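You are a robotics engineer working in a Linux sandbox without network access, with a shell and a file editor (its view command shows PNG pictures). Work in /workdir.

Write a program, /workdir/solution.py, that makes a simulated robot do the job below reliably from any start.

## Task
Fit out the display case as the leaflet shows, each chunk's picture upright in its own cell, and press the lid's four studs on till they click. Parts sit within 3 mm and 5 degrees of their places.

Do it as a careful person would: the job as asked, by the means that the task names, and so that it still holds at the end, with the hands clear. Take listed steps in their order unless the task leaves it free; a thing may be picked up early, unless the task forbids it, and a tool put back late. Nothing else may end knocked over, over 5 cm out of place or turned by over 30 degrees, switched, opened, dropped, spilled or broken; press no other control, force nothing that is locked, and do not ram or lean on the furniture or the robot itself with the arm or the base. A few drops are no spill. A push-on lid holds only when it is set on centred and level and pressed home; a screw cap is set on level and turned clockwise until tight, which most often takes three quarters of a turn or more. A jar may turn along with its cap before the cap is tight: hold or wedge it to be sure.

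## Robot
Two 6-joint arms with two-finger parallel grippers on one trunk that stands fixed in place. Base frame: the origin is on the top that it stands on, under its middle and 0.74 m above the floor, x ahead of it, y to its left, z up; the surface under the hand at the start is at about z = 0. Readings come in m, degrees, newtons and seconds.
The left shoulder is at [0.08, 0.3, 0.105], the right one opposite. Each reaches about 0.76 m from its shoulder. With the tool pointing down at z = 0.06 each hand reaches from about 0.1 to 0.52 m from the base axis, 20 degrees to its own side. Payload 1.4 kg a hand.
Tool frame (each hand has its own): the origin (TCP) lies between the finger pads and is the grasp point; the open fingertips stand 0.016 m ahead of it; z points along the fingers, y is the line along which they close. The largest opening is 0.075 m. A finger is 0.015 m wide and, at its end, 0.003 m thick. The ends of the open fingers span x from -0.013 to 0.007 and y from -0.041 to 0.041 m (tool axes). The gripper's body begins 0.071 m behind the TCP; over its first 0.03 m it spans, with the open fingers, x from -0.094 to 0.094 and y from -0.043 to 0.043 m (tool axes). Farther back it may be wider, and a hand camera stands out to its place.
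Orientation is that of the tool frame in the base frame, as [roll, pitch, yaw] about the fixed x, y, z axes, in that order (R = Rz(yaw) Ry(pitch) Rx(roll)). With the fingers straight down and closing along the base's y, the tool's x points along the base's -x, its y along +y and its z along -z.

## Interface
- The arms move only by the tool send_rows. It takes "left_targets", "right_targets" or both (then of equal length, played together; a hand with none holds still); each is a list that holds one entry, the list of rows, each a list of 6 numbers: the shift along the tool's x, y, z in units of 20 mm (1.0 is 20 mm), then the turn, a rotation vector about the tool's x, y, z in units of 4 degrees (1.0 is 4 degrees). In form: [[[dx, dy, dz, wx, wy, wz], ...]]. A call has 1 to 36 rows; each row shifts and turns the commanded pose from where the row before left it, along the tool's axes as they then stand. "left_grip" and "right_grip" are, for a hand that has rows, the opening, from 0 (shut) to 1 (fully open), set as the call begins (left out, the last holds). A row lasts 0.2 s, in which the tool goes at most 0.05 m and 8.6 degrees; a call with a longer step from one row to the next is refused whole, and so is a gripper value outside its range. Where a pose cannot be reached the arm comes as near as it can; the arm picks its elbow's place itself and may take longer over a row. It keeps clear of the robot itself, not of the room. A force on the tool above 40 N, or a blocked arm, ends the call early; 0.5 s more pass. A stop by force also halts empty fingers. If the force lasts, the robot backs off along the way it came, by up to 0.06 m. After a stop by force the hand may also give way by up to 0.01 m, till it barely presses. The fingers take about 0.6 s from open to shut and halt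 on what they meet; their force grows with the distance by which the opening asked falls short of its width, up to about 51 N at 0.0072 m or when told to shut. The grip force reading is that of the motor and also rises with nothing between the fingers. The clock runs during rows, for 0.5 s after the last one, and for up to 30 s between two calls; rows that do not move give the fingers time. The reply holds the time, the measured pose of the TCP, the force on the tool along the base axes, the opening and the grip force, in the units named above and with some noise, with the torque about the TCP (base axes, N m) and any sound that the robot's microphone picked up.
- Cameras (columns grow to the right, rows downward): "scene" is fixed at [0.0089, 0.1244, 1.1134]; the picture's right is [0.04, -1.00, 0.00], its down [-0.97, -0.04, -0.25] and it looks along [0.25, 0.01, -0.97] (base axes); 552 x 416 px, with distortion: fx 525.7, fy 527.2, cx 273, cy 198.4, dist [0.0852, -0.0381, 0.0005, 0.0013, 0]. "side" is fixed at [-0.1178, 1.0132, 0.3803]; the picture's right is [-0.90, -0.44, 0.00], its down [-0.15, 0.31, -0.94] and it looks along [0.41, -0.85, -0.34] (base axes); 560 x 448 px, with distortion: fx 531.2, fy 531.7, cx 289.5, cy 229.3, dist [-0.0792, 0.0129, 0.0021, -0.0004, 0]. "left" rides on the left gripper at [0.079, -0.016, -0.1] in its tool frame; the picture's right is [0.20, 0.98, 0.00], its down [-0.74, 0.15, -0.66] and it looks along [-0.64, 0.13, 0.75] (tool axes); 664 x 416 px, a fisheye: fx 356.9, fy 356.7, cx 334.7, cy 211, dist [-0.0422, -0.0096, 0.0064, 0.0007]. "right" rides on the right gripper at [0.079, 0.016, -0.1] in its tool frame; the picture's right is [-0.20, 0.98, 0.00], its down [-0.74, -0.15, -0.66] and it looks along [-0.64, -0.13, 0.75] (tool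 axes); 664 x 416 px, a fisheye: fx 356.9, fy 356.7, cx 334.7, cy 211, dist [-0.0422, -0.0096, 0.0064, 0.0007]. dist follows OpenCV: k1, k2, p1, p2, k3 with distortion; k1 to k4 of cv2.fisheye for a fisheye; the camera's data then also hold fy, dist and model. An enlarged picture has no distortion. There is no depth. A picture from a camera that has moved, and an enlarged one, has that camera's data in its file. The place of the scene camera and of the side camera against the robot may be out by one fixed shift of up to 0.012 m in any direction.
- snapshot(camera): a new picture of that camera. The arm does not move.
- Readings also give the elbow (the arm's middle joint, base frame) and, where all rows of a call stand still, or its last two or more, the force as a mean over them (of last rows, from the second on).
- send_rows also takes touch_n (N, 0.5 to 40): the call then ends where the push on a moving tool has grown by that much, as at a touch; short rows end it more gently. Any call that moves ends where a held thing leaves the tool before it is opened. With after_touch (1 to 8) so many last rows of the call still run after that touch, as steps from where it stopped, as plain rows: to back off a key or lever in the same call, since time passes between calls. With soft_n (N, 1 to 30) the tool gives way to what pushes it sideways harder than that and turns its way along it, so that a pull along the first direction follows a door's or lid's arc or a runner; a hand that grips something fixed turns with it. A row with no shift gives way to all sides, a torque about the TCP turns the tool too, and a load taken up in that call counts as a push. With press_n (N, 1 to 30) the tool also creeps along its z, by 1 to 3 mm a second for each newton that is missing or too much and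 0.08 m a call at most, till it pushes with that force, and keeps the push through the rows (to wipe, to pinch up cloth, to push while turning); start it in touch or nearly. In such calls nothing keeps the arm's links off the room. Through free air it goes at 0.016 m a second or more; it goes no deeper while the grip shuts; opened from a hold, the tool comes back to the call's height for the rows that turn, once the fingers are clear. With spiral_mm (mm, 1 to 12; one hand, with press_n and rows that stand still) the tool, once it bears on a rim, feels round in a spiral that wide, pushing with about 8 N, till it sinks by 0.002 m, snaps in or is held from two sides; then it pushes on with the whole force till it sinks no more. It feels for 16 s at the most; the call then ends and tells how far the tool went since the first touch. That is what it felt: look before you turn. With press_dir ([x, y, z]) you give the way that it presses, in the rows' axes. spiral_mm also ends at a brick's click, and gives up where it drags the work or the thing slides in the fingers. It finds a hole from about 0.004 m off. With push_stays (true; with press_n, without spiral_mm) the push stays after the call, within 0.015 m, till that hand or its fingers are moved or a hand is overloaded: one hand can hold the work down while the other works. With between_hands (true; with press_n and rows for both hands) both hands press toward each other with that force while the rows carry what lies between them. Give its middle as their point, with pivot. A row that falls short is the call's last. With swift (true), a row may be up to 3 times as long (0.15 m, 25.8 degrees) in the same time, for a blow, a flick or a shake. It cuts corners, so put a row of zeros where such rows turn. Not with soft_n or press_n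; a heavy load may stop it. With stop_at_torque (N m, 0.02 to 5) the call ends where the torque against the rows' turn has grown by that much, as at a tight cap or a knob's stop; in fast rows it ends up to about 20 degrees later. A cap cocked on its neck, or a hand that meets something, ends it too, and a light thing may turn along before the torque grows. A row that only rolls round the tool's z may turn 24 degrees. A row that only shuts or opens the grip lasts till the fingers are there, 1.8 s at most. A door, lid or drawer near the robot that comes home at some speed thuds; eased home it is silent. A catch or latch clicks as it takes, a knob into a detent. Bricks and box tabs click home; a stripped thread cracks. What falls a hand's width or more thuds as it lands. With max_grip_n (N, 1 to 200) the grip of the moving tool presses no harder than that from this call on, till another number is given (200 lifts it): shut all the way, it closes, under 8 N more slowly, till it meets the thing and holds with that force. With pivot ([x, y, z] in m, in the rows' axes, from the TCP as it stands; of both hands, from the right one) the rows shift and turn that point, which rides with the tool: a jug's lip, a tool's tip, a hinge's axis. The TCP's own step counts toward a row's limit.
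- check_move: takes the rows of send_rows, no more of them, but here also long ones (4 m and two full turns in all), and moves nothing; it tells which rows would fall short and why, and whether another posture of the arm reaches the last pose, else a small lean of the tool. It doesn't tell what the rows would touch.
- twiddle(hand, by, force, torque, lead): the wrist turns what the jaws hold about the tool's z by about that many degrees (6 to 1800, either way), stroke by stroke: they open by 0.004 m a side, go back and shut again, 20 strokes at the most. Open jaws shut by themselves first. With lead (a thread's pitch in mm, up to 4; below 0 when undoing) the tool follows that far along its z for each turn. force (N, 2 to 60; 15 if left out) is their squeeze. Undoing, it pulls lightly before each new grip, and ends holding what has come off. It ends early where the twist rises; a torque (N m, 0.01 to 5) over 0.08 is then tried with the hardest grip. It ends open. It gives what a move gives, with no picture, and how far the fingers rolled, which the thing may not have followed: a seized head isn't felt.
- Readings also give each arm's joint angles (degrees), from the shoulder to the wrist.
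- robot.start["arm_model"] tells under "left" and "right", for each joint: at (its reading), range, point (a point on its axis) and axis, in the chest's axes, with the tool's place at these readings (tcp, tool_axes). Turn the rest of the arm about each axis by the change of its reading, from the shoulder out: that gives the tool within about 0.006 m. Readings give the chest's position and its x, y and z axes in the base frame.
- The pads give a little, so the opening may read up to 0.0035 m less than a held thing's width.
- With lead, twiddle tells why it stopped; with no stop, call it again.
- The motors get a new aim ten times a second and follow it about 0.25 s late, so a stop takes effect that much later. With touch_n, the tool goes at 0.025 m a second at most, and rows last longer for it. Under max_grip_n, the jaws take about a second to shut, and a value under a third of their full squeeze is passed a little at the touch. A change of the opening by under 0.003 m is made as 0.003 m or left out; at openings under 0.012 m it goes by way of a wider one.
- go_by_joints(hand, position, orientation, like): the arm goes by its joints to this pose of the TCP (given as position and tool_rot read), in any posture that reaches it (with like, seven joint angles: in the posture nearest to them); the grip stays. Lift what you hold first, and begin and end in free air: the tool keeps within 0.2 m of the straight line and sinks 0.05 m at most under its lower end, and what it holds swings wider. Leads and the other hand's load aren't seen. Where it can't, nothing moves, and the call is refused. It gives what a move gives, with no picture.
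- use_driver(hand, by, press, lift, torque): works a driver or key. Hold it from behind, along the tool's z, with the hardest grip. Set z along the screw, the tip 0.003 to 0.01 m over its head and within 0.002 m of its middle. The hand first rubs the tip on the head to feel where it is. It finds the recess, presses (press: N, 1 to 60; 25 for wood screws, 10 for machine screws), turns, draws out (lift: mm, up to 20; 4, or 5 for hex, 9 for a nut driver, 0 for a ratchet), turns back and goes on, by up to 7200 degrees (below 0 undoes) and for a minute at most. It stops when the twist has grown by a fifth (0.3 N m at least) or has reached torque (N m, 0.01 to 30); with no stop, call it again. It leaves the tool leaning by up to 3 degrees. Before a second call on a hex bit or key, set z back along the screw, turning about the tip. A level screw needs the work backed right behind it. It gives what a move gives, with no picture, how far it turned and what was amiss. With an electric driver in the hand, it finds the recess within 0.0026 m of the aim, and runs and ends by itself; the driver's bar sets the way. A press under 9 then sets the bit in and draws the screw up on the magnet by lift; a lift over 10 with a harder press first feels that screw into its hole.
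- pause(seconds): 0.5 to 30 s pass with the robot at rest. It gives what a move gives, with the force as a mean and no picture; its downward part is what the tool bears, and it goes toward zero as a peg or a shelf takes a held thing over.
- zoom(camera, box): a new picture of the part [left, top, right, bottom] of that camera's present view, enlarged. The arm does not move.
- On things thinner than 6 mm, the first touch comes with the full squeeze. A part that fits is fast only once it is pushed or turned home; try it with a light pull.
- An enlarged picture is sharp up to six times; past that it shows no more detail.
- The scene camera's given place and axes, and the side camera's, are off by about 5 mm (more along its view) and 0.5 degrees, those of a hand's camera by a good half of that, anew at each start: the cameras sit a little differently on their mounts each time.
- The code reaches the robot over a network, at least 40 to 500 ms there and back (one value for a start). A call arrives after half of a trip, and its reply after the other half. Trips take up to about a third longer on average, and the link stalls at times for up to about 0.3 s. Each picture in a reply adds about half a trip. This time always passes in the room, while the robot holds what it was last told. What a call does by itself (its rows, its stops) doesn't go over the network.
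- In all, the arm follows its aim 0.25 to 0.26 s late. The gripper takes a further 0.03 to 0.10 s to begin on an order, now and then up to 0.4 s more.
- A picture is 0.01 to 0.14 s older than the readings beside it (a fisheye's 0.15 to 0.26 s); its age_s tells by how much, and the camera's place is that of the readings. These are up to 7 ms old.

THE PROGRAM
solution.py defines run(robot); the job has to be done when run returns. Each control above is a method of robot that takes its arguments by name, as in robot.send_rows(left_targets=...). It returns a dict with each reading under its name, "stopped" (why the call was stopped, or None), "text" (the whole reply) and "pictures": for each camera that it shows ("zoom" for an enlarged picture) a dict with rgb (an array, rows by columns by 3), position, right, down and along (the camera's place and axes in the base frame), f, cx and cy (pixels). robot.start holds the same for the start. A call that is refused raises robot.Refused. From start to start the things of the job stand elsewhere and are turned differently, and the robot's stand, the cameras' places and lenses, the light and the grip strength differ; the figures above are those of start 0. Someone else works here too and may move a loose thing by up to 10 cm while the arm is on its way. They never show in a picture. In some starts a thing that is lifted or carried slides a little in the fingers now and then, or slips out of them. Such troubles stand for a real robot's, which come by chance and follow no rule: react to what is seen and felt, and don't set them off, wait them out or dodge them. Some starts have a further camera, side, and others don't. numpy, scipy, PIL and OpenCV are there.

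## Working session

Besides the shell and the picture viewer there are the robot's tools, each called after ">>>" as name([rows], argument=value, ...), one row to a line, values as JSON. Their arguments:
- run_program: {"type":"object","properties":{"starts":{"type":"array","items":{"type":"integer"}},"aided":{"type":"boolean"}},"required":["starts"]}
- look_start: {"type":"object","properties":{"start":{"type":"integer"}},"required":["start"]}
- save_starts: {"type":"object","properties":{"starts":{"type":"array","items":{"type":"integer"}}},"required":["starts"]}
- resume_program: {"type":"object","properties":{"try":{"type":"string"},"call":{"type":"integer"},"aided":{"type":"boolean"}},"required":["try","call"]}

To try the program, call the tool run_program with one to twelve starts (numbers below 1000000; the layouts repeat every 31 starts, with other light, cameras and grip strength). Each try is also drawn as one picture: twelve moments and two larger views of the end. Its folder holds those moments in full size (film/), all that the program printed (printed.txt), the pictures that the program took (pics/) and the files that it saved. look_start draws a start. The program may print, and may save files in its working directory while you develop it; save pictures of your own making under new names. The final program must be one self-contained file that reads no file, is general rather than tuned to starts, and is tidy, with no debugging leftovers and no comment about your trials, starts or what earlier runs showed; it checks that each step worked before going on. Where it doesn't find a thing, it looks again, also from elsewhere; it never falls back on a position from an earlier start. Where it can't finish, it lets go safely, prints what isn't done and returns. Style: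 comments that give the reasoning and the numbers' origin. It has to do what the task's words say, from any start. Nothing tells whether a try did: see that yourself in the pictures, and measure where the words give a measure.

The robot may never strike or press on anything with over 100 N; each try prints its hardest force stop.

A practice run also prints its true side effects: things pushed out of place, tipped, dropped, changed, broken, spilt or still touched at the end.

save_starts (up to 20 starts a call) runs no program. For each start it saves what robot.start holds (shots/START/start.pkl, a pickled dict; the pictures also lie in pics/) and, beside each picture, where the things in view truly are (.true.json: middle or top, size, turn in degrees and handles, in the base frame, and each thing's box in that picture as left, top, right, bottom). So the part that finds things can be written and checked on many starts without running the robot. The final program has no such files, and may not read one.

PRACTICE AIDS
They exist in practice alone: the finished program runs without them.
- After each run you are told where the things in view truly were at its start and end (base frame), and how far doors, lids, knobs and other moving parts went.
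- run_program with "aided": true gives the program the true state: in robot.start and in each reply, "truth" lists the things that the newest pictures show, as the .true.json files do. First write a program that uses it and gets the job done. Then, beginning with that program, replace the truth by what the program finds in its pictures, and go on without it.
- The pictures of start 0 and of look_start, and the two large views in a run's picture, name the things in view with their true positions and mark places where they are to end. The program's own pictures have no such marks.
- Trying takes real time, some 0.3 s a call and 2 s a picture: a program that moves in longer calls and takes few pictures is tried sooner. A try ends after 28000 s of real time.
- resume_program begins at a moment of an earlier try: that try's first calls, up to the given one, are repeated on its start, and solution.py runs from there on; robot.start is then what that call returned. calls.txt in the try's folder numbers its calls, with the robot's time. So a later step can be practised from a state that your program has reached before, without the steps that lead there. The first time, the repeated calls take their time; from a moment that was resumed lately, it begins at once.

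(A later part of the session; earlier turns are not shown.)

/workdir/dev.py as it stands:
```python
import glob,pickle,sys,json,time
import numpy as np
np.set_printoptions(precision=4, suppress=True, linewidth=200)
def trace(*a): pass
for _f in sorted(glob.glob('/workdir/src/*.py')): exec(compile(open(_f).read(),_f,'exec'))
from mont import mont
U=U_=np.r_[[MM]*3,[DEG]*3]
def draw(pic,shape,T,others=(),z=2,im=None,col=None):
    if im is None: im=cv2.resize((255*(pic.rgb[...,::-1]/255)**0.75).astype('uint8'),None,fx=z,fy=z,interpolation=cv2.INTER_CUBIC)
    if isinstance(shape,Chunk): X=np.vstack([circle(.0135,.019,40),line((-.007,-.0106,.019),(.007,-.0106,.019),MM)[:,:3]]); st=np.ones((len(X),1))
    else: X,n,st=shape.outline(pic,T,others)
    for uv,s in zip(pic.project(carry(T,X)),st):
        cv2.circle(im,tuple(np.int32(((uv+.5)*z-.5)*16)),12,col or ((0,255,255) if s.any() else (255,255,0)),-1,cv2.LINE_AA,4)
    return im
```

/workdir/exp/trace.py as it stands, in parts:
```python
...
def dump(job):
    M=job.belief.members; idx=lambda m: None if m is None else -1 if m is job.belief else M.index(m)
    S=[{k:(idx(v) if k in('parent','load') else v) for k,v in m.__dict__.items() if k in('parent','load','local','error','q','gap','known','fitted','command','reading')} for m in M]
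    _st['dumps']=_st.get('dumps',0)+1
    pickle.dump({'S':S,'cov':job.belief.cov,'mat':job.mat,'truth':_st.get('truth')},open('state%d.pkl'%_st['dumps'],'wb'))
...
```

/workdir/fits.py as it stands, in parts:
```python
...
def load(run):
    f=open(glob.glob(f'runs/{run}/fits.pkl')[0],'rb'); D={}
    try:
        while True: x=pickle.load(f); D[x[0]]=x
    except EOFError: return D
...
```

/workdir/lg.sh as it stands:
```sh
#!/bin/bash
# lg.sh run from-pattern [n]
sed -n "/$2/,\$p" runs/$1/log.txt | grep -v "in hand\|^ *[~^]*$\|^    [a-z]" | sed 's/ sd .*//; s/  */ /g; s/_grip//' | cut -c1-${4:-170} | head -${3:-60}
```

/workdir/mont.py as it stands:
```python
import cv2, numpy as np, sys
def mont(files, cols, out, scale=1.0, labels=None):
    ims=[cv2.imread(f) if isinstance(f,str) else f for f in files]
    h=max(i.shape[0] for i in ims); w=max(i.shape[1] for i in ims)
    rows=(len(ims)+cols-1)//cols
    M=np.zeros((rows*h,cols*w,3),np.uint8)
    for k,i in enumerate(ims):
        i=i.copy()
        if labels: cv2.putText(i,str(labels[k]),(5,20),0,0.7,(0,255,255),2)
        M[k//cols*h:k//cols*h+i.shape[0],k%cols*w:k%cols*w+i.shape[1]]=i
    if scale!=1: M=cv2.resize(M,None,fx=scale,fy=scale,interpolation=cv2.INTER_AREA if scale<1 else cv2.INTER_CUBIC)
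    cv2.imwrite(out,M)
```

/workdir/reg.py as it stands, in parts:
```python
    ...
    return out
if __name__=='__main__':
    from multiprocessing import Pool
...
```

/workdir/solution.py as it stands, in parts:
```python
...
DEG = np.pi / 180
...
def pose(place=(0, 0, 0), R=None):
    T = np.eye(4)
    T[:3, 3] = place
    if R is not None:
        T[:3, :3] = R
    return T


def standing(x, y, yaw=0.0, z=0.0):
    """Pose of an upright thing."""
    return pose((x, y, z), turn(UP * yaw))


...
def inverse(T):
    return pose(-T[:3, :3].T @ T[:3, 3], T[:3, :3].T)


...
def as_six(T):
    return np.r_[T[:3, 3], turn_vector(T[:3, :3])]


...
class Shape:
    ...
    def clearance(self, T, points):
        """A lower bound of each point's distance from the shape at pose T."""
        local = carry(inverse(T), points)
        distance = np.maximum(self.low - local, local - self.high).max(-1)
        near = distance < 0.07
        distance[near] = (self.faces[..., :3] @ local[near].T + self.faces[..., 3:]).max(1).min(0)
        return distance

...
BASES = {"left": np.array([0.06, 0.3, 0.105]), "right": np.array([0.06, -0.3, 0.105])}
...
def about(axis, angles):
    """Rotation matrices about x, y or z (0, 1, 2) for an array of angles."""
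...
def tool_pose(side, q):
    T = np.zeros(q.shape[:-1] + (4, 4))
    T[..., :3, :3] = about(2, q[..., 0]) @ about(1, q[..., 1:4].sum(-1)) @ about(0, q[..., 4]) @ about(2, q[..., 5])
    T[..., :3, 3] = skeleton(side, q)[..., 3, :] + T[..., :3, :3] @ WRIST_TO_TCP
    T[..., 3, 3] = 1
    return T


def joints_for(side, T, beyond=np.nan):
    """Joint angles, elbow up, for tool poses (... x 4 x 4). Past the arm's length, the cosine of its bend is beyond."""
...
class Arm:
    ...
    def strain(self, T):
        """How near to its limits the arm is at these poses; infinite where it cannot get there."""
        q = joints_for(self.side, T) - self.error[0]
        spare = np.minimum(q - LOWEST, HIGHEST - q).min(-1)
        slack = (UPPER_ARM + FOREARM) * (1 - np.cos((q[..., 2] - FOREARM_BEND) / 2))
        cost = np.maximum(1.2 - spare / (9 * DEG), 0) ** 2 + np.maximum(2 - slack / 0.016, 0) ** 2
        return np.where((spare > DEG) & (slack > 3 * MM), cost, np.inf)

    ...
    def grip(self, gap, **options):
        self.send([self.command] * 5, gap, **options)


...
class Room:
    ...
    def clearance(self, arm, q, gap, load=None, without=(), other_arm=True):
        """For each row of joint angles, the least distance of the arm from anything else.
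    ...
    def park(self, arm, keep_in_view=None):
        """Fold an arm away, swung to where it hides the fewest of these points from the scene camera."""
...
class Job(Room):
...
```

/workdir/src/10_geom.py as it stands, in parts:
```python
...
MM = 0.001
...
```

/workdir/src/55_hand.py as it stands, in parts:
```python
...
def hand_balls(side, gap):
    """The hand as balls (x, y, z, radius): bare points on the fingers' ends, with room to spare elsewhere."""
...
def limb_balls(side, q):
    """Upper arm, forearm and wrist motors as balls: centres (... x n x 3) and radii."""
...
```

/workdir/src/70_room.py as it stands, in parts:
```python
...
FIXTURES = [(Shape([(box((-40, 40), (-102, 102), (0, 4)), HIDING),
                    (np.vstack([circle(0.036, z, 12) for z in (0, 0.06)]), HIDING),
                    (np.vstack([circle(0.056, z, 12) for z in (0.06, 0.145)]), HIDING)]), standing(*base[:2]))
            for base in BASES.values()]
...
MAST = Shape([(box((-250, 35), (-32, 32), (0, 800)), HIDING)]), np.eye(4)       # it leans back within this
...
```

```bash
cd /workdir && ./lg.sh 020_start0 "plan stud 3" 400 150 | grep -v "fit#.*case.*share 0.[6-9]" | head -100
```

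```text
1331 474 plan stud 3 at [ 0.38 0.61 -0. ] cost 0.46 direct 0.46 left tilt 10 None
1335 475 send l 30 {'left': 0.43} [358.8 607.1 104.8] F [0.71, 1.26, -0.07] gap 0.0317 
1336 476 fit#306 stud 3 left 1 share 0.62 n 41 d [ 0.6 2.52 -1.04 0.15 0.02 -3.36]
1336 476 fit#307 stud 3 left 1 share 0.79 n 52 d [ -3.15 2.33 -11.73 -1.54 1.96 -25.4 ]
1338 477 send l 8 {} [369.5 608.5 43.4] F [-1.79, -2.49, -0.59] gap 0.0317 
1339 478 fit#308 stud 3 left 1 share 0.90 n 61 d [ 4.33 0.57 -0.36 0.04 -0.09 1.93]
1340 479 fit#309 stud 3 left 1 share 0.91 n 88 d [ 0.58 -0.2 1.53 0.32 0.26 -0.83]
1341 480 send l 6 {} [376.2 603.6 22.6] F [-0.1, 0.16, 0.68] gap 0.0317 
1342 481 send l 4 {} [375.4 605.6 20.3] F [-1.84, -2.4, -0.06] gap 0.0317 
1342 481 at grasp [-0.69 -0.58 1.05 0.3 -0.12 0.16]
1344 482 send l 5 {'left': 0.0} [375.5 605.7 20.1] F [0.01, 0.13, 0.3] gap 0.0146 
1347 483 send l 11 {} [367.5 613.1 87.1] F [-0.5, 0.6, -1.5] gap 0.0146 left hand out of reach, approached as far as the arm can: row 8 (row 8: joint 
1356 484 send l 36 {} [483.6 214.5 79.9] F [3.2, -1.0, 0.8] gap 0.0146 
1358 485 send l 5 {} [491.6 176.9 100. ] F [2.17, -0.8, 0.42] gap 0.0146 
1359 486 fit#310 case left 1 share 0.49 n 149 d [-2.28 0.81 0.69 0.06 0.51 -0.01]
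1359 486 fit#311 case left 1 share 0.50 n 152 d [-2.35 0.71 0.71 -0.06 0.6 0. ]
1360 486 fit#312 case left 1 share 0.47 n 140 d [ 2.17 -0.84 0.32 -0.03 -0.22 -0.6 ]
1360 486 fit#313 case left 1 share 0.00 n 0 d [0. 0. 0. 0. 0. 0.]
1360 486 fit#314 case left 1 share 0.40 n 55 d [-1.9 -9.32 -0.01 -0.02 -0.03 1.38]
1361 486 fit#315 case left 1 share 0.29 n 34 d [ 1.02 -2.88 -0.11 -0.05 0.02 1.18]
1361 486 fit#316 case left 1 share 0.06 n 7 d [ 3.07 3.93 0.08 -0.01 0. -0.23]
1364 487 fit#318 case scene 1 share 0.47 n 369 d [ 2.62 -0.95 0.07 0. -0.01 -0.65]
1364 487 SETBACK#5 the case was not where it had been @ install place bring see_both sight
1372 488 send l 29 {} [236.3 43.1 102. ] F [1.32, -0.97, 0.13] gap 0.0146 
1374 489 fit#319 case left 1 share 0.52 n 161 d [-0.45 -2.16 1.06 -0.41 0.14 -0.13]
1374 489 fit#320 case left 1 share 0.52 n 162 d [-0.61 -2.3 1.22 -0.54 0.33 -0.08]
1376 490 fit#321 pin left 1 share 0.24 n 10 d [-4.07 4.7 -1.11 0.41 0.4 -0.28]
1376 490 fit#322 stud 3 left 1 share 0.92 n 43 d [ 0.49 -0.21 1.27 0.2 0.8 -0.5 ]
1377 491 send l 5 {} [231.3 36.4 86.3] F [0.36, 0.14, 0.61] gap 0.0146 
1378 492 fit#323 case left 1 share 0.53 n 136 d [-0.17 -0.9 -0.34 -0.25 0.29 -0.07]
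1378 492 fit#324 case left 1 share 0.55 n 139 d [-0.24 -1. -0.46 -0.4 0.58 -0. ]
1380 493 fit#325 pin left 1 share 0.31 n 4 d [ 4.21 0.87 0.97 -0.16 -0.23 0.29]
1380 493 fit#326 stud 3 left 1 share 0.87 n 41 d [ 0.43 -0. 0.91 0.14 0.61 -0.54]
1390 494 send l 15 {} [230.4 36. 73.4] F [3.1, 3.7, 12.8] gap 0.0146 
1391 495 fit#327 case left 1 share 0.53 n 121 d [-0.7 -0.97 0.02 -0.12 0.11 -0.17]
1391 495 fit#328 case left 1 share 0.52 n 119 d [-0.74 -1.02 0.07 -0.15 0.18 -0.16]
1394 496 fit#329 pin left 1 share 0.00 n 0 d [0. 0. 0. 0. 0. 0.]
1394 496 fit#330 stud 3 left 1 share 0.89 n 41 d [ 0.22 0.01 0.49 0.02 0.52 -0.63]
1394 496 line up [ 0.18 -1.04 17.53 -0.06 -0.44 0.16] 1.0127811744036337
1406 497 send l 14 {} [230.1 35.2 72.5] F [3.8, 7.0, 20.2] gap 0.0146 
1407 498 fit#331 case left 1 share 0.53 n 118 d [-0.48 -0.51 -0.6 0.02 0.1 -0.01]
1408 498 fit#332 case left 1 share 0.53 n 118 d [-0.49 -0.49 -0.58 0.06 0.12 0.01]
1410 499 fit#333 pin left 1 share 0.00 n 0 d [0. 0. 0. 0. 0. 0.]
1410 499 fit#334 stud 3 left 1 share 0.91 n 43 d [ 0.22 0.07 0.63 0.13 0.57 -0.84]
1410 499 line up [ 0.67 -0.8 16.94 0.12 -0.39 -0.42] 1.0826472989818312
1422 500 send l 14 {} [229.4 34.6 70.6] F [5.4, 8.9, 23.9] gap 0.0146 
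1423 501 fit#335 case left 1 share 0.50 n 105 d [-1.09 -0.12 -1.79 0.18 0.21 0.14]
1423 501 fit#336 case left 1 share 0.50 n 106 d [-1.1 0.05 -2.21 0.24 0.34 0.2 ]
1426 502 fit#337 pin left 1 share 0.00 n 0 d [0. 0. 0. 0. 0. 0.]
1426 502 fit#338 stud 3 left 1 share 0.91 n 45 d [-0.04 0.03 0.39 0.16 1.01 -0.49]
1426 502 line up [ 0.79 -0.76 15.58 0.02 -0.27 -0.57] 1.1348283404581578
1439 503 send l 14 {} [229.7 33.7 69.1] F [4.0, 7.2, 23.3] gap 0.0146 
1441 504 fit#339 case left 1 share 0.49 n 97 d [-0.4 -0.25 -2.45 0.26 0.22 0.13]
1441 504 fit#340 case left 1 share 0.51 n 101 d [-0.32 -0.01 -3.05 0.36 0.38 0.19]
1442 504 fit#341 case left 1 share 0.46 n 89 d [-0.06 4.1 -0.52 0.21 0.03 -0.18]
1442 504 fit#342 case left 1 share 0.25 n 48 d [ 6.53 2.32 -0.09 0.07 0. -0.96]
1442 504 fit#343 case left 1 share 0.50 n 83 d [19.24 7.21 -0.43 0.04 0.07 -3.76]
1442 504 fit#344 case left 1 share 0.53 n 49 d [ 8.23 3.22 -0.13 0.04 -0.25 1.64]
1442 504 fit#345 case left 1 share 0.06 n 8 d [-0.37 -7.85 -0.35 0.07 0.07 2.62]
1442 504 fit#346 case left 1 share 0.26 n 58 d [16.72 4.5 -0.1 0.04 0.01 -0.51]
1450 505 fit#348 case scene 1 share 0.00 n 0 d [0. 0. 0. 0. 0. 0.]
1450 505 SETBACK#6 the case was not where it had been @ install place click_on line_up see_both sight
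1458 506 send l 7 {} [234. 34. 100.6] F [0.64, -0.52, -0.47] gap 0.0146 
1460 507 send l 6 {} [127. 50.2 104.9] F [0.62, -0.87, 0.08] gap 0.0146 
1461 508 fit#349 stud 3 left 1 share 1.00 n 28 d [-0.36 0.11 -0.58 0.16 0.97 -0.01]
1465 509 send l 14 {} [114.6 47.8 19.4] F [-0.08, -0.1, 0.45] gap 0.0146 
1467 510 send l 7 {'press_n': 2} [113.8 47.8 18.5] F [0.45, 0.81, 2.53] gap 0.0146 
1469 511 send l 5 {'left': 0.43} [111.1 52.1 19.1] F [0.1, 3.4, 6.32] gap 0.0314 
1470 512 send l 9 {} [126.2 50.5 100.6] F [0.0, -0.07, -0.94] gap 0.0317 
1470 512 plan stud 3 at [0.12 0.04 0. ] cost 0.00 direct 0.00 left tilt 0 None
1475 513 send l 22 {'left': 0.43} [112.4 53.8 108. ] F [0.18, -0.61, 0.54] gap 0.0317 
1476 514 fit#350 stud 3 left 1 share 0.85 n 56 d [-0.84 5.56 0.34 0.33 -0.04 -4.4 ]
1477 515 send l 8 {} [115.4 52.3 40.9] F [-0.16, 0.44, 0.26] gap 0.0317 
1478 516 fit#351 stud 3 left 1 share 0.86 n 59 d [ 0.15 2.33 -0.7 0.11 -0.07 -1.69]
1479 517 fit#352 stud 3 left 1 share 0.94 n 87 d [-0.43 -0.6 2.11 0.04 -0.28 1.91]
1480 518 send l 6 {} [116.5 50.8 20.4] F [-0.24, -0.53, 0.66] gap 0.0317 
1480 518 at grasp [0.29 0.5 0.38 0.11 0.07 0.22]
1481 519 send l 5 {'left': 0.0} [116.4 50.8 19.8] F [-0.32, 1.09, 1.16] gap 0.0149 
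1485 520 send l 11 {} [116.8 49.9 104.6] F [0.26, 0.26, -1.3] gap 0.0149 
1492 521 send l 22 {} [231. 33.2 103.9] F [0.53, -1.11, 0.38] gap 0.0149 
1495 523 fit#355 pin left 1 share 0.28 n 13 d [-3.58 4.57 -0.79 0.32 0.26 -0.33]
1495 523 fit#356 stud 3 left 1 share 0.88 n 36 d [ 0.27 0.76 0.64 -0.82 -0.2 0.83]
1497 524 send l 5 {} [229.8 34.5 86.2] F [0.15, -0.15, 0.78] gap 0.0149 
1500 526 fit#359 pin left 1 share 0.28 n 14 d [-3.54 4.87 -0.88 0.36 0.29 -0.26]
1500 526 fit#360 stud 3 left 1 share 0.91 n 36 d [-0.06 -0.09 0.24 -0.5 -0.19 0.7 ]
1510 527 send l 15 {} [229.7 32.5 71.9] F [0.9, 1.1, 7.9] gap 0.0149 
1514 529 fit#363 pin left 1 share 0.00 n 0 d [0. 0. 0. 0. 0. 0.]
1514 529 fit#364 stud 3 left 1 share 0.91 n 33 d [-0.31 -0.58 1.09 0.05 -0.11 1.04]
1514 529 line up [-0.53 -0.54 16.51 -0.55 0.4 1.01] 0.7918962035544989
1526 530 send l 14 {} [229.5 32.6 71.3] F [2.8, 2.1, 16.0] gap 0.0149 
1531 532 fit#367 pin left 1 share 0.00 n 0 d [0. 0. 0. 0. 0. 0.]
1531 532 fit#368 stud 3 left 1 share 0.92 n 33 d [-0.23 -0.46 0.66 0.16 0.08 0.58]
1531 532 line up [-0.58 -0.65 16.28 -0.3 0.29 0.44] 0.7899276419342666
1542 533 send l 14 {} [229. 32.3 70.3] F [1.7, 3.7, 23.4] gap 0.0149 
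1547 535 fit#371 pin left 1 share 0.00 n 0 d [0. 0. 0. 0. 0. 0.]
1547 535 fit#372 stud 3 left 1 share 0.94 n 33 d [-0.1 -0.32 0.49 0.33 0.04 0.24]
1547 535 line up [-0.55 -0.89 15.65 -0.18 -0.02 -0.16] 0.7812815690377911
1559 536 send l 14 {} [229. 31.9 68.8] F [2.0, 4.5, 23.0] gap 0.0149 
1564 538 fit#375 pin left 1 share 0.00 n 0 d [0. 0. 0. 0. 0. 0.]
1564 538 fit#376 stud 3 left 1 share 0.94 n 33 d [-0.08 -0.17 0.42 0.68 -0.08 0.3 ]
```

```bash
cd /workdir && sed -n 690,700p runs/020_start2/log.txt | sed 's/  */ /g' | cut -c1-520; grep -h -o "out of reach.*" runs/0{19,20}*/log.txt | sed 's/[0-9]\+/N/g' | cut -c1-260 | sort | uniq -c | sort -rn | head -12; cat src/50_kin.py src/55_hand.py
```

```text
1180 370 down [-0.82 0.19 0.33 -0.09 0.39 0.12]
1182 371 send r 5 {'right_grip': 0.52} [ 280. -113. 24.9] F [0.05, -0.21, -0.01] gap 0.0392 
1183 372 send r 10 {} [ 280.6 -112.3 104. ] F [-0.37, -0.35, -0.79] gap 0.0392 
1184 373 fit#268 case right 1 share 0.92 n 1001 d [-0.39 0.55 0.08 0.08 -0.04 0.09] sd [0.21 0.21 0.29 0.15 0.13 0.09]
1184 373 fit#269 pink chunk right 1 share 0.91 n 2285 d [ 0.02 0.51 0.39 -0.04 -0.12 0.19] sd [0.37 0.42 0.53 0.75 1.09 0.38]
1184 373 LEFT pink chunk [-0.8 0.5 0.4 -0.1 0.3 0.3] max 0.9 TRUE [ 0. 1.1 10.5] yaw 0 tilt 0
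1184 373 plan green chunk at [ 0.14 -0.35 0. ] cost 6.02 direct inf right tilt 20 [ 0.23 -0.35]
1187 374 send r 19 {'right_grip': 0.69} [ 125.9 -369.3 104.9] F [0.36, -0.96, 0.63] gap 0.0522 
1188 375 fit#270 green chunk right 1 share 0.87 n 2285 d [ 0.94 -0.04 0.2 0.02 -0.13 -0.21] sd [0.12 0.12 0.68 0.29 0.3 0.34]
1189 376 send r 8 {} [ 125.1 -367.3 104. ] F [-0.7, -0.6, 0.2] gap 0.0522 right hand out of reach, approached as far as the arm can: row 1 (row 1: the arm would meet the robot's body; short by 0.004 m and 0.0 degrees)
1189 376 SETBACK#5 the right arm was held up @ install place fetch take move follow
     12 out of reach, approached as far as the arm can: row N (row N: the arm would meet the robot's body; short by N.N m and N.N degrees)
      1 out of reach, approached as far as the arm can: row N (row N: joint N at its end (N is at the shoulder); short by N.N m and N.N degrees)
# ---------------------------------------------------------------- the arm's kinematics
# Lengths and ranges are those of robot.start["arm_model"]. My six joints: swing about the
# upright, three pitches (shoulder, elbow, wrist), the wrist's sideways lean, and the roll.

BASES = {"left": np.array([0.06, 0.3, 0.105]), "right": np.array([0.06, -0.3, 0.105])}
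SHOULDER, UPPER_ARM, FOREARM, FOREARM_BEND, WRIST_LINK = 0.02, 0.264, 0.2522, 13.76 * DEG, 0.074
WRIST_TO_TCP = np.array([0.0445, 0.0, 0.166])
LOWEST = np.array([-148, -88, 2, -88, -88, -118]) * DEG
HIGHEST = np.array([148, 118, 175, 88, 88, 118]) * DEG


def about(axis, angles):
    """Rotation matrices about x, y or z (0, 1, 2) for an array of angles."""
    R = np.zeros(np.shape(angles) + (3, 3))
    i, j = (axis + 1) % 3, (axis + 2) % 3
    R[..., axis, axis] = 1
    R[..., i, i] = R[..., j, j] = np.cos(angles)
    R[..., j, i] = np.sin(angles)
    R[..., i, j] = -R[..., j, i]
    return R


def skeleton(side, q):
    """Shoulder, elbow, forearm's end and wrist centre (... x 4 x 3) at joint angles q (... x 6)."""
    pitch = np.cumsum(q[..., 1:4], -1) - [0, FOREARM_BEND, 0]
    links = np.stack([np.sin(pitch), 0 * pitch, np.cos(pitch)], -1) * [[UPPER_ARM], [FOREARM], [WRIST_LINK]]
    points = np.cumsum(np.concatenate([0 * links[..., :1, :] + [SHOULDER, 0, 0], links], -2), -2)
    return BASES[side] + points @ about(2, -q[..., 0])


def tool_pose(side, q):
    T = np.zeros(q.shape[:-1] + (4, 4))
    T[..., :3, :3] = about(2, q[..., 0]) @ about(1, q[..., 1:4].sum(-1)) @ about(0, q[..., 4]) @ about(2, q[..., 5])
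    T[..., :3, 3] = skeleton(side, q)[..., 3, :] + T[..., :3, :3] @ WRIST_TO_TCP
    T[..., 3, 3] = 1
    return T


def joints_for(side, T, beyond=np.nan):
    """Joint angles, elbow up, for tool poses (... x 4 x 4). Past the arm's length, the cosine of its bend is beyond."""
    wrist = T[..., :3, 3] - T[..., :3, :3] @ WRIST_TO_TCP - BASES[side]
    swing = np.arctan2(wrist[..., 1], wrist[..., 0])
    R = about(2, -swing) @ T[..., :3, :3]
    pitch = np.arctan2(R[..., 0, 2], R[..., 2, 2]) % (2 * np.pi)
    lean = -np.arcsin(np.clip(R[..., 1, 2], -1, 1))
    roll = np.arctan2(R[..., 1, 0], R[..., 1, 1])
    out = np.hypot(wrist[..., 0], wrist[..., 1]) - SHOULDER - WRIST_LINK * np.sin(pitch)
    up = wrist[..., 2] - WRIST_LINK * np.cos(pitch)
    cosine = (out ** 2 + up ** 2 - UPPER_ARM ** 2 - FOREARM ** 2) / (2 * UPPER_ARM * FOREARM)
    bend = np.arccos(np.where(np.abs(cosine) < 1, cosine, beyond))
    shoulder = np.arctan2(out, up) - np.arctan2(FOREARM * np.sin(bend), UPPER_ARM + FOREARM * np.cos(bend))
    elbow = bend + FOREARM_BEND
    return np.stack([swing, shoulder, elbow, pitch - shoulder - elbow, lean, roll], -1)


# ---------------------------------------------------------------- the hand
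# Tool frame, millimetres. A finger's edge toward the camera is straight; the other one slants.
# Each level: z, x of the slanting edge, thickness.

FINGER_LEVELS = [(15.5, -5.5, 3), (-12, -31, 8), (-34, -51, 17), (-47, -92, 23), (-55, -92, 26)]
FINGER_EDGE, WIDEST = 7, 0.075
MOUNTS = {"left": nudge([0.079, -0.016, -0.1, -0.5997, -0.488, 1.3039]),        # the cameras, as designed
          "right": nudge([0.079, 0.016, -0.1, -0.515, -0.6326, 1.69])}


def finger_corners(gap, side, extra=0.0):
    """A finger's four corners at each level, grown by extra millimetres."""
    inner = gap / 2 / MM
    return np.array([box((x - 1.4 * extra, FINGER_EDGE + extra),
                         (side * (inner - extra / 2), side * (inner + thickness + extra)), (z + extra,))
                     for z, x, thickness in FINGER_LEVELS])


@functools.lru_cache(None)
def hand_shape(gap):
    pieces = [box((-95, 10), (-50, 50), (-86, -51)), box((-75, -14), (-30, 30), (-190, -86)),
              box((66, 104), (-34, 34), (-128, -93)), box((-14, 70), (-22, 22), (-140, -105))]
    for side in -1, 1:
        levels = finger_corners(gap, side, 1.2)
        pieces += [np.vstack(pair) for pair in zip(levels, levels[1:])]
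    return Shape([(points, HIDING) for points in pieces])


def hand_balls(side, gap):
    """The hand as balls (x, y, z, radius): bare points on the fingers' ends, with room to spare elsewhere."""
    balls = [(0.085, MOUNTS[side][1, 3], -0.11, 0.019), (0.05, 0, -0.12, 0.016), (0.015, 0, -0.125, 0.016)]
    balls += [(x, y, -0.069, 0.024) for x in (-0.08, -0.043, -0.006) for y in (-0.033, 0, 0.033)]
    balls += [(-0.0445, 0, z, 0.036) for z in (-0.11, -0.14, -0.17)]
    for finger in -1, 1:
        levels = finger_corners(gap, finger)
        for k, radius, count in (0, 0.0, 7), (1, 2 * MM, 3), (2, 5 * MM, 3):
            points = np.linspace(levels[k], levels[k + 1], count)[k > 0:].reshape(-1, 3)
            balls += [(*point, radius) for point in points]
    return np.array(balls)


def limb_balls(side, q):
    """Upper arm, forearm and wrist motors as balls: centres (... x n x 3) and radii."""
    joints = skeleton(side, q)
    motor = joints[..., 3, :] + (about(2, q[..., 0]) @ about(1, q[..., 1:4].sum(-1)))[..., 0] * -0.065
    shares = np.array([[0.6, 0.4, 0], [0.4, 0.6, 0], [0.2, 0.8, 0], [0, 1, 0], [0, 0.7, 0.3], [0, 0.35, 0.65], [0, 0, 1]])
    centres = [shares @ joints[..., :3, :], motor[..., None, :], (motor + joints[..., 2, :] - joints[..., 3, :])[..., None, :]]
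    return np.concatenate(centres, -2), np.array([0.036, 0.036, 0.04, 0.07, 0.06, 0.05, 0.045, 0.045, 0.025])


class FingerOutline:
    """The open fingers as their own camera sees them; fitting it tells how the camera sits on the hand."""

    def __init__(self, gap):
        g = gap / 2 / MM
        strokes = [((7, g + 20.34, -42), (7, g + 10.32, -18)), ((7, g + 6.81, -7), (7, g + 3.44, 12)),
                   ((7, g + 2.2, 15.48), (7, g + 0.5, 15.48)), ((-10.32, g, 10), (-38.51, g + 1.5, -22))]
        one = np.vstack([line(np.array(a) * MM, np.array(b) * MM, pitch * MM)
                         for (a, b), pitch in zip(strokes, (1.9, 1.4, 0.4, 1.9))])
        self.edges = np.vstack([one, one * [1, -1, 1, 1, -1, 1]])
        self.steps = np.outer(np.repeat([1, -1], len(one)), [-0.05, -0.2, 0.6])

    def outline(self, picture, T, others):
        _, uv, normal = edge_pixels(picture, T, self.edges)
        keep = picture.inside(uv)
        return self.edges[keep, :3], normal[keep], self.steps[keep]
```

```bash
cd /workdir && cat > exp/e6.py <<'E'
def run(robot):
    job=Job(robot); job.mat=np.array([[-1,-1],[1,1.]]); rng=np.random.default_rng(int(abs(robot.start['left_position'][0]*1e6+robot.start['left_position'][2]*1e4)))
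    arm=job.arms[0]; job.park(job.arms[1]); arm.grip(0.052); out=[]
    t0=time.time()
    while len(out)<700 and time.time()-t0<400:
        c=BASES['left'][:2] if rng.random()<0.7 else np.array([0,0.0])
        r=rng.uniform(0.06,0.17); a=rng.uniform(-np.pi,np.pi)
        T=standing(c[0]+r*np.cos(a),c[1]+r*np.sin(a),rng.uniform(-np.pi,np.pi),rng.choice([0.02,0.02,0.05,0.1]))@pose(R=about(1,np.pi-rng.uniform(-50,50)*DEG)@about(0,rng.choice([0,0,1])*rng.uniform(-20,20)*DEG))
        if np.isinf(arm.strain(T)): continue
        q=joints_for('left',T); room=job.clearance(arm,q[None],0.052)[0]
        if room<-0.02: continue
        Ts=tool_pose('left',np.linspace(arm.q,q,13)); Ts[0]=arm.command
        rows=[(as_six(inverse(A)@B)/arm.ROW).tolist() for A,B in zip(Ts,Ts[1:])]
        try: r=robot.check_move(left_targets=[rows]); out.append((q,r['text']))
        except robot.Refused as e: out.append((q,'REF'+str(e)))
    pickle.dump((arm.q,out,r),open('cm.pkl','wb'))
E
cat src/*.py exp/trace.py exp/e6.py > solution.py
```

```text
(no output)
```

>>> run_program(starts=[1,2], aided=true)

```text
start 1: the program ran to its end; ended at 48 s after 702 calls; force stops 0; side effects: none; picture: runs/021_start1/film.png
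truly, at the start (base frame, m): display case middle [0.324, 0.163, 0.024], turned 95.0 degrees; long divider middle [0.276, 0.564, 0.019], turned -72.0 degrees; short divider middle [0.185, 0.535, 0.019], turned -72.0 degrees; short divider middle [0.215, 0.545, 0.019], turned -72.0 degrees; short divider middle [0.246, 0.555, 0.019], turned -72.0 degrees; red painted chunk middle [0.346, -0.095, 0.01], turned 104.0 degrees; yellow painted chunk middle [0.403, -0.307, 0.01], turned 31.0 degrees; blue painted chunk middle [0.127, -0.156, 0.01], turned -120.0 degrees; pink painted chunk middle [0.147, 0.204, 0.01], turned 130.0 degrees; green painted chunk middle [0.461, 0.051, 0.01], turned -102.0 degrees; black painted chunk middle [0.097, 0.061, 0.01], turned -80.0 degrees; orange painted chunk middle [0.376, -0.229, 0.01], turned 106.0 degrees; purple painted chunk middle [0.182, 0.075, 0.01], turned -81.0 degrees; clear lid middle [0.557, -0.104, 0.012], turned -175.0 degrees; press stud middle [0.46, 0.257, 0.008], turned 160.0 degrees; press stud middle [0.172, 0.362, 0.008], turned 110.0 degrees
truly, at the end (base frame, m): display case middle [0.324, 0.163, 0.024], turned 95.0 degrees; long divider middle [0.276, 0.564, 0.019], turned -72.0 degrees; short divider middle [0.185, 0.535, 0.019], turned -72.0 degrees; short divider middle [0.215, 0.545, 0.019], turned -72.0 degrees; short divider middle [0.246, 0.555, 0.019], turned -72.0 degrees; red painted chunk middle [0.346, -0.095, 0.01], turned 104.0 degrees; yellow painted chunk middle [0.403, -0.307, 0.01], turned 31.0 degrees; blue painted chunk middle [0.127, -0.156, 0.01], turned -120.0 degrees; pink painted chunk middle [0.147, 0.204, 0.01], turned 130.0 degrees; green painted chunk middle [0.461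, 0.051, 0.01], turned -102.0 degrees; black painted chunk middle [0.097, 0.061, 0.01], turned -80.0 degrees; orange painted chunk middle [0.376, -0.229, 0.01], turned 106.0 degrees; purple painted chunk middle [0.182, 0.075, 0.01], turned -81.0 degrees; clear lid middle [0.557, -0.104, 0.012], turned -175.0 degrees; press stud middle [0.46, 0.257, 0.008], turned 160.0 degrees; press stud middle [0.172, 0.362, 0.008], turned 110.0 degrees

start 2: the program ran to its end; ended at 75 s after 702 calls; force stops 0; side effects: none; picture: runs/021_start2/film.png
truly, at the start (base frame, m): display case middle [0.325, -0.19, 0.024], turned 101.0 degrees; long divider middle [0.336, 0.135, 0.019], turned -72.0 degrees; short divider middle [0.245, 0.105, 0.019], turned -72.0 degrees; short divider middle [0.275, 0.115, 0.019], turned -72.0 degrees; short divider middle [0.306, 0.125, 0.019], turned -72.0 degrees; red painted chunk middle [0.277, -0.436, 0.01], turned -55.0 degrees; yellow painted chunk middle [0.095, -0.608, 0.01], turned -172.0 degrees; blue painted chunk middle [0.333, -0.546, 0.01], turned -15.0 degrees; pink painted chunk middle [0.177, -0.464, 0.01], turned 157.0 degrees; green painted chunk middle [0.125, -0.353, 0.01], turned 84.0 degrees; black painted chunk middle [0.468, -0.327, 0.01], turned 15.0 degrees; orange painted chunk middle [0.521, -0.574, 0.01], turned -161.0 degrees; purple painted chunk middle [0.436, -0.656, 0.01], turned 129.0 degrees; clear lid middle [0.529, -0.454, 0.012], turned -177.0 degrees; press stud middle [0.218, 0.009, 0.008], turned 19.0 degrees; press stud middle [0.141, -0.047, 0.008], turned -63.0 degrees
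truly, at the end (base frame, m): display case middle [0.325, -0.19, 0.024], turned 101.0 degrees; long divider middle [0.336, 0.135, 0.019], turned -72.0 degrees; short divider middle [0.245, 0.105, 0.019], turned -72.0 degrees; short divider middle [0.275, 0.115, 0.019], turned -72.0 degrees; short divider middle [0.306, 0.125, 0.019], turned -72.0 degrees; red painted chunk middle [0.277, -0.436, 0.01], turned -55.0 degrees; yellow painted chunk middle [0.095, -0.608, 0.01], turned -172.0 degrees; blue painted chunk middle [0.333, -0.546, 0.01], turned -15.0 degrees; green painted chunk middle [0.125, -0.353, 0.01], turned 84.0 degrees; black painted chunk middle [0.468, -0.327, 0.01], turned 15.0 degrees; orange painted chunk middle [0.521, -0.574, 0.01], turned -161.0 degrees; purple painted chunk middle [0.436, -0.656, 0.01], turned 129.0 degrees; clear lid middle [0.529, -0.454, 0.012], turned -177.0 degrees; press stud middle [0.218, 0.009, 0.008], turned 19.0 degrees; press stud middle [0.141, -0.047, 0.008], turned -63.0 degrees; press stud middle [0.444, 0.149, 0.008], turned -171.0 degrees
```

```bash
cd /workdir && export OMP_NUM_THREADS=1 && cat > k6.py <<'E'
from dev import *
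import re,collections
D=[]
for s in 1,2:
    q0,out,r=pickle.load(open(f'runs/021_start{s}/cm.pkl','rb')); D+=out
print(r)
print(collections.Counter(re.sub(r'[0-9.]+','N',t)[:200] for q,t in D).most_common(4))
Q=np.array([q for q,t in D]); bad=np.array(['every row' not in t for q,t in D]); last=np.array(['row 12' in t for q,t in D])
print(bad.mean(),last.mean()); print([t for q,t in D if 'every row' not in t][:2])
balls=hand_balls('left',0.052); T=tool_pose('left',Q)
hand=balls[:,:3]@T[:,:3,:3].transpose(0,2,1)+T[:,None,:3,3]
limbs,th=limb_balls('left',Q)
own=(np.linalg.norm(hand[:,:,None]-limbs[:,None,:4],axis=3)-th[:4]-balls[:,3:])
pts=np.concatenate([hand,limbs[:,2:]],1); rad=np.r_[balls[:,3],th[2:]]
F=[s.clearance(P,pts)-rad for s,P in FIXTURES+[MAST]]
if __name__=='__main__':
  room=np.min([f.min(1) for f in F]+[own.min((1,2))-0.01],0)
  for lo,hi in zip([-.02,-.01,-.005,0,.005,.01,.02,.04],[-.01,-.005,0,.005,.01,.02,.04,1]):
    m=(room>lo)&(room<=hi); print(lo,m.sum(),bad[m].sum())
  for k in np.argsort(-room*bad+~bad)[:28]:
    print(T[k,:3,3].round(3),(Q[k]/DEG).round(0),'room %.0f'%(room[k]/MM),[(int(f[k].min()/MM),int(f[k].argmin())) for f in F],int(own[k].min()/MM),re.findall(r'\(row (\d+): (.*?); short by ([0-9.]+)',D[k][1])[:1])
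E
python k6.py
```

```text
{'stopped': None, 'text': "left hand would fall short: row 11, 12 (row 11: the arm would meet the robot's body; short by 0.006 m and 1.0 degrees; no clear posture reaches the last pose from here)", 'left hand would fall short': "row 11, 12 (row 11: the arm would meet the robot's body; short by 0.006 m and 1.0 degrees; no clear posture reaches the last pose from here)", 'truth': [{'name': 'display case', 'centre': [0.325, -0.19, 0.024], 'size': [0.292, 0.144, 0.047], 'yaw': 101.0, 'tilt': 0, 'foot_top_z': [0.0, 0.047]}, {'name': 'long divider', 'centre': [0.336, 0.135, 0.019], 'size': [0.275, 0.006, 0.028], 'yaw': -72.0, 'tilt': 0, 'foot_top_z': [0.005, 0.033]}, {'name': 'short divider', 'centre': [0.245, 0.105, 0.019], 'size': [0.127, 0.006, 0.028], 'yaw': -72.0, 'tilt': 0, 'foot_top_z': [0.005, 0.033]}, {'name': 'short divider', 'centre': [0.275, 0.115, 0.019], 'size': [0.127, 0.006, 0.028], 'yaw': -72.0, 'tilt': 0, 'foot_top_z': [0.005, 0.033]}, {'name': 'short divider', 'centre': [0.306, 0.125, 0.019], 'size': [0.127, 0.006, 0.028], 'yaw': -72.0, 'tilt': 0, 'foot_top_z': [0.005, 0.033]}, {'name': 'red painted chunk', 'centre': [0.277, -0.436, 0.01], 'size': [0.034, 0.03, 0.019], 'yaw': -55.0, 'tilt': 0, 'foot_top_z': [0.0, 0.019]}, {'name': 'yellow painted chunk', 'centre': [0.095, -0.608, 0.01], 'size': [0.034, 0.03, 0.019], 'yaw': -172.0, 'tilt': 0, 'foot_top_z': [0.0, 0.019]}, {'name': 'blue painted chunk', 'centre': [0.333, -0.546, 0.01], 'size': [0.034, 0.03, 0.019], 'yaw': -15.0, 'tilt': 0, 'foot_top_z': [0.0, 0.019]}, {'name': 'pink painted chunk', 'centre': [0.177, -0.464, 0.01], 'size': [0.034, 0.03, 0.019], 'yaw': 157.0, 'tilt': 0, 'foot_top_z': [0.0, 0.019]}, {'name': 'green painted chunk', 'centre': [0.125, -0.353, 0.01], 'size':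 [0.034, 0.03, 0.019], 'yaw': 84.0, 'tilt': 0, 'foot_top_z': [0.0, 0.019]}, {'name': 'black painted chunk', 'centre': [0.468, -0.327, 0.01], 'size': [0.034, 0.03, 0.019], 'yaw': 15.0, 'tilt': 0, 'foot_top_z': [0.0, 0.019]}, {'name': 'orange painted chunk', 'centre': [0.521, -0.574, 0.01], 'size': [0.034, 0.03, 0.019], 'yaw': -161.0, 'tilt': 0, 'foot_top_z': [0.0, 0.019]}, {'name': 'purple painted chunk', 'centre': [0.436, -0.656, 0.01], 'size': [0.034, 0.03, 0.019], 'yaw': 129.0, 'tilt': 0, 'foot_top_z': [0.0, 0.019]}, {'name': 'clear lid', 'centre': [0.529, -0.454, 0.012], 'size': [0.298, 0.15, 0.023], 'yaw': -177.0, 'tilt': 0, 'foot_top_z': [0.0, 0.023]}, {'name': 'press stud', 'centre': [0.218, 0.009, 0.008], 'size': [0.016, 0.016, 0.016], 'yaw': 19.0, 'tilt': 0, 'foot_top_z': [0.0, 0.016]}, {'name': 'press stud', 'centre': [0.141, -0.047, 0.008], 'size': [0.016, 0.016, 0.016], 'yaw': -63.0, 'tilt': 0, 'foot_top_z': [0.0, 0.016]}], 'pictures': {}}
[('every row is in reach', 764), ("left hand would fall short: row N, N (row N: the arm would meet the robot's body; short by N m and N degrees; no clear posture reaches the last pose from here)", 136), ("left hand would fall short: row N (row N: the arm would meet the robot's body; short by N m and N degrees; no clear posture reaches the last pose from here)", 69), ("left hand would fall short: row N, N, N (row N: the arm would meet the robot's body; short by N m and N degrees; no clear posture reaches the last pose from here)", 46)]
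0.4542857142857143 0.1957142857142857
["left hand would fall short: row 12 (row 12: the arm would meet the robot's body; short by 0.009 m and 4.0 degrees; no clear posture reaches the last pose from here; it does with the tool turned by [12.0, -8.0, -3.0] degrees about the base axes)", "left hand would fall short: row 8, 9, 10, 11, 12 (row 8: the arm would meet the robot's body; short by 0.013 m and 3.0 degrees; another posture of the arm reaches the last pose)"]
-0.02 255 215
-0.01 146 107
-0.005 152 110
0 127 69
0.005 121 52
0.01 199 45
0.02 312 35
0.04 88 3
[0.009 0.137 0.1  ] [-141.   -5.  126.   78.  -23.   49.] room 48 [(48, 12), (281, 108), (51, 82), (51, 108)] 85 [('9', "the arm would meet the robot's body", '0.014')]
[-0.095  0.294  0.02 ] [-140.    6.  138.   59.   24.  -43.] room 46 [(46, 8), (281, 108), (50, 108), (51, 108)] 94 [('7', "the arm would meet the robot's body", '0.025')]
[-0.02   0.187  0.1  ] [-139.  -13.  124.   81.    2.   58.] room 42 [(42, 58), (283, 108), (73, 102), (53, 108)] 74 [('9', "the arm would meet the robot's body", '0.003')]
[0.034 0.15  0.1  ] [-138.  -15.  132.   77.  -21.   55.] room 40 [(39, 9), (292, 108), (61, 8), (62, 108)] 75 [('9', "the arm would meet the robot's body", '0.005')]
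[0.035 0.16  0.1  ] [-138.   -9.  129.   80.  -21.   43.] room 38 [(37, 58), (280, 108), (55, 8), (50, 108)] 68 [('9', "the arm would meet the robot's body", '0.007')]
[-0.07   0.206  0.02 ] [-137.  -24.  147.   54.   21.   80.] room 38 [(37, 12), (302, 108), (75, 0), (72, 108)] 106 [('9', "the arm would meet the robot's body", '0.045')]
[-0.034  0.157  0.1  ] [-130.  -18.  125.   82.  -21. -113.] room 38 [(37, 12), (267, 108), (68, 40), (37, 108)] 85 [('10', "the arm would meet the robot's body", '0.013')]
[-0.102  0.26   0.02 ] [-145.  -26.  150.   51.   35.   81.] room 36 [(36, 0), (331, 108), (81, 108), (101, 108)] 102 [('8', "the arm would meet the robot's body", '0.031')]
[-0.079  0.247  0.02 ] [-139.  -21.  147.   55.    4.  -70.] room 36 [(36, 11), (306, 108), (76, 108), (76, 108)] 104 [('9', "the arm would meet the robot's body", '0.021')]
[-0.043  0.201  0.05 ] [-147.  -25.  141.   62.    4.   57.] room 35 [(34, 9), (330, 108), (94, 102), (100, 108)] 92 [('9', "the arm would meet the robot's body", '0.028')]
[-0.055  0.215  0.02 ] [-132.  -12.  141.   55.    2.  -30.] room 34 [(34, 14), (264, 108), (48, 5), (34, 108)] 82 [('9', "the arm would meet the robot's body", '0.041')]
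[-0.094  0.229  0.02 ] [-128.  -19.  148.   55.   41.   97.] room 32 [(32, 0), (278, 108), (63, 108), (48, 108)] 102 [('9', "the arm would meet the robot's body", '0.053')]
[-0.081  0.272  0.05 ] [-128.  -12.  142.   62.   26.  -32.] room 31 [(31, 102), (265, 108), (59, 108), (35, 108)] 67 [('9', "the arm would meet the robot's body", '0.046')]
[-0.025  0.163  0.05 ] [-141.  -21.  140.   62.   -3.   76.] room 31 [(30, 17), (306, 108), (65, 98), (76, 108)] 109 [('9', "the arm would meet the robot's body", '0.02')]
[-0.1    0.292  0.05 ] [-141.  -30.  149.   62.   48.   91.] room 30 [(29, 9), (330, 108), (88, 108), (100, 108)] 91 [('8', "the arm would meet the robot's body", '0.024')]
[-0.064  0.221  0.05 ] [-146.  -25.  140.   70.   15.  108.] room 30 [(29, 6), (296, 0), (53, 0), (66, 0)] 86 [('9', "the arm would meet the robot's body", '0.027')]
[-0.104  0.283  0.05 ] [-142.   16.  125.   74.   24.  -30.] room 29 [(64, 11), (259, 109), (54, 14), (29, 109)] 89 [('7', "the arm would meet the robot's body", '0.013')]
[-0.086  0.249  0.02 ] [-135.    3.  135.   74.   37.  117.] room 28 [(46, 6), (262, 109), (27, 108), (32, 109)] 89 [('8', "the arm would meet the robot's body", '0.03')]
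[-0.061  0.243  0.02 ] [-132.  -17.  145.   59.    4.  -64.] room 28 [(27, 11), (284, 108), (65, 108), (54, 108)] 103 [('9', "the arm would meet the robot's body", '0.006')]
[-0.082  0.276  0.02 ] [-135.  -14.  148.   56.   16.  -61.] room 26 [(26, 100), (292, 108), (48, 108), (62, 108)] 101 [('8', "the arm would meet the robot's body", '0.014')]
[-0.033  0.179  0.02 ] [-146.  -10.  141.   54.   -8.   34.] room 26 [(26, 0), (307, 108), (69, 108), (77, 108)] 66 [('8', "the arm would meet the robot's body", '0.033')]
[-0.069  0.145  0.02 ] [-132.  -24.  148.   33.   -7.  -16.] room 26 [(26, 0), (257, 100), (31, 5), (27, 100)] 111 [('9', "the arm would meet the robot's body", '0.031')]
[-0.059  0.213  0.05 ] [-127.  -15.  136.   66.    1.  -62.] room 26 [(34, 14), (255, 108), (56, 3), (25, 108)] 98 [('10', "the arm would meet the robot's body", '0.019')]
[0.015 0.148 0.05 ] [-127.  -22.  141.   57.   -9.   41.] room 26 [(25, 16), (264, 108), (46, 8), (34, 108)] 70 [('10', "the arm would meet the robot's body", '0.01')]
[-0.066  0.133  0.02 ] [-141.   -5.  134.   58.  -31. -105.] room 25 [(46, 7), (255, 56), (37, 3), (25, 56)] 130 [('8', "the arm would meet the robot's body", '0.009')]
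[0.039 0.423 0.05 ] [111. -23. 140.  63.   0. -32.] room 25 [(25, 1), (351, 104), (199, 103), (121, 104)] 66 [('12', "the arm would meet the robot's body", '0.006')]
[0.014 0.121 0.02 ] [-136.    0.  139.   54.  -22.   58.] room 25 [(34, 40), (264, 108), (24, 102), (34, 108)] 112 [('8', "the arm would meet the robot's body", '0.011')]
[-0.039  0.169  0.1  ] [-131.  -19.  126.   69.    2.   21.] room 24 [(37, 12), (259, 108), (73, 84), (29, 108)] 34 [('10', "the arm would meet the robot's body", '0.015')]
```

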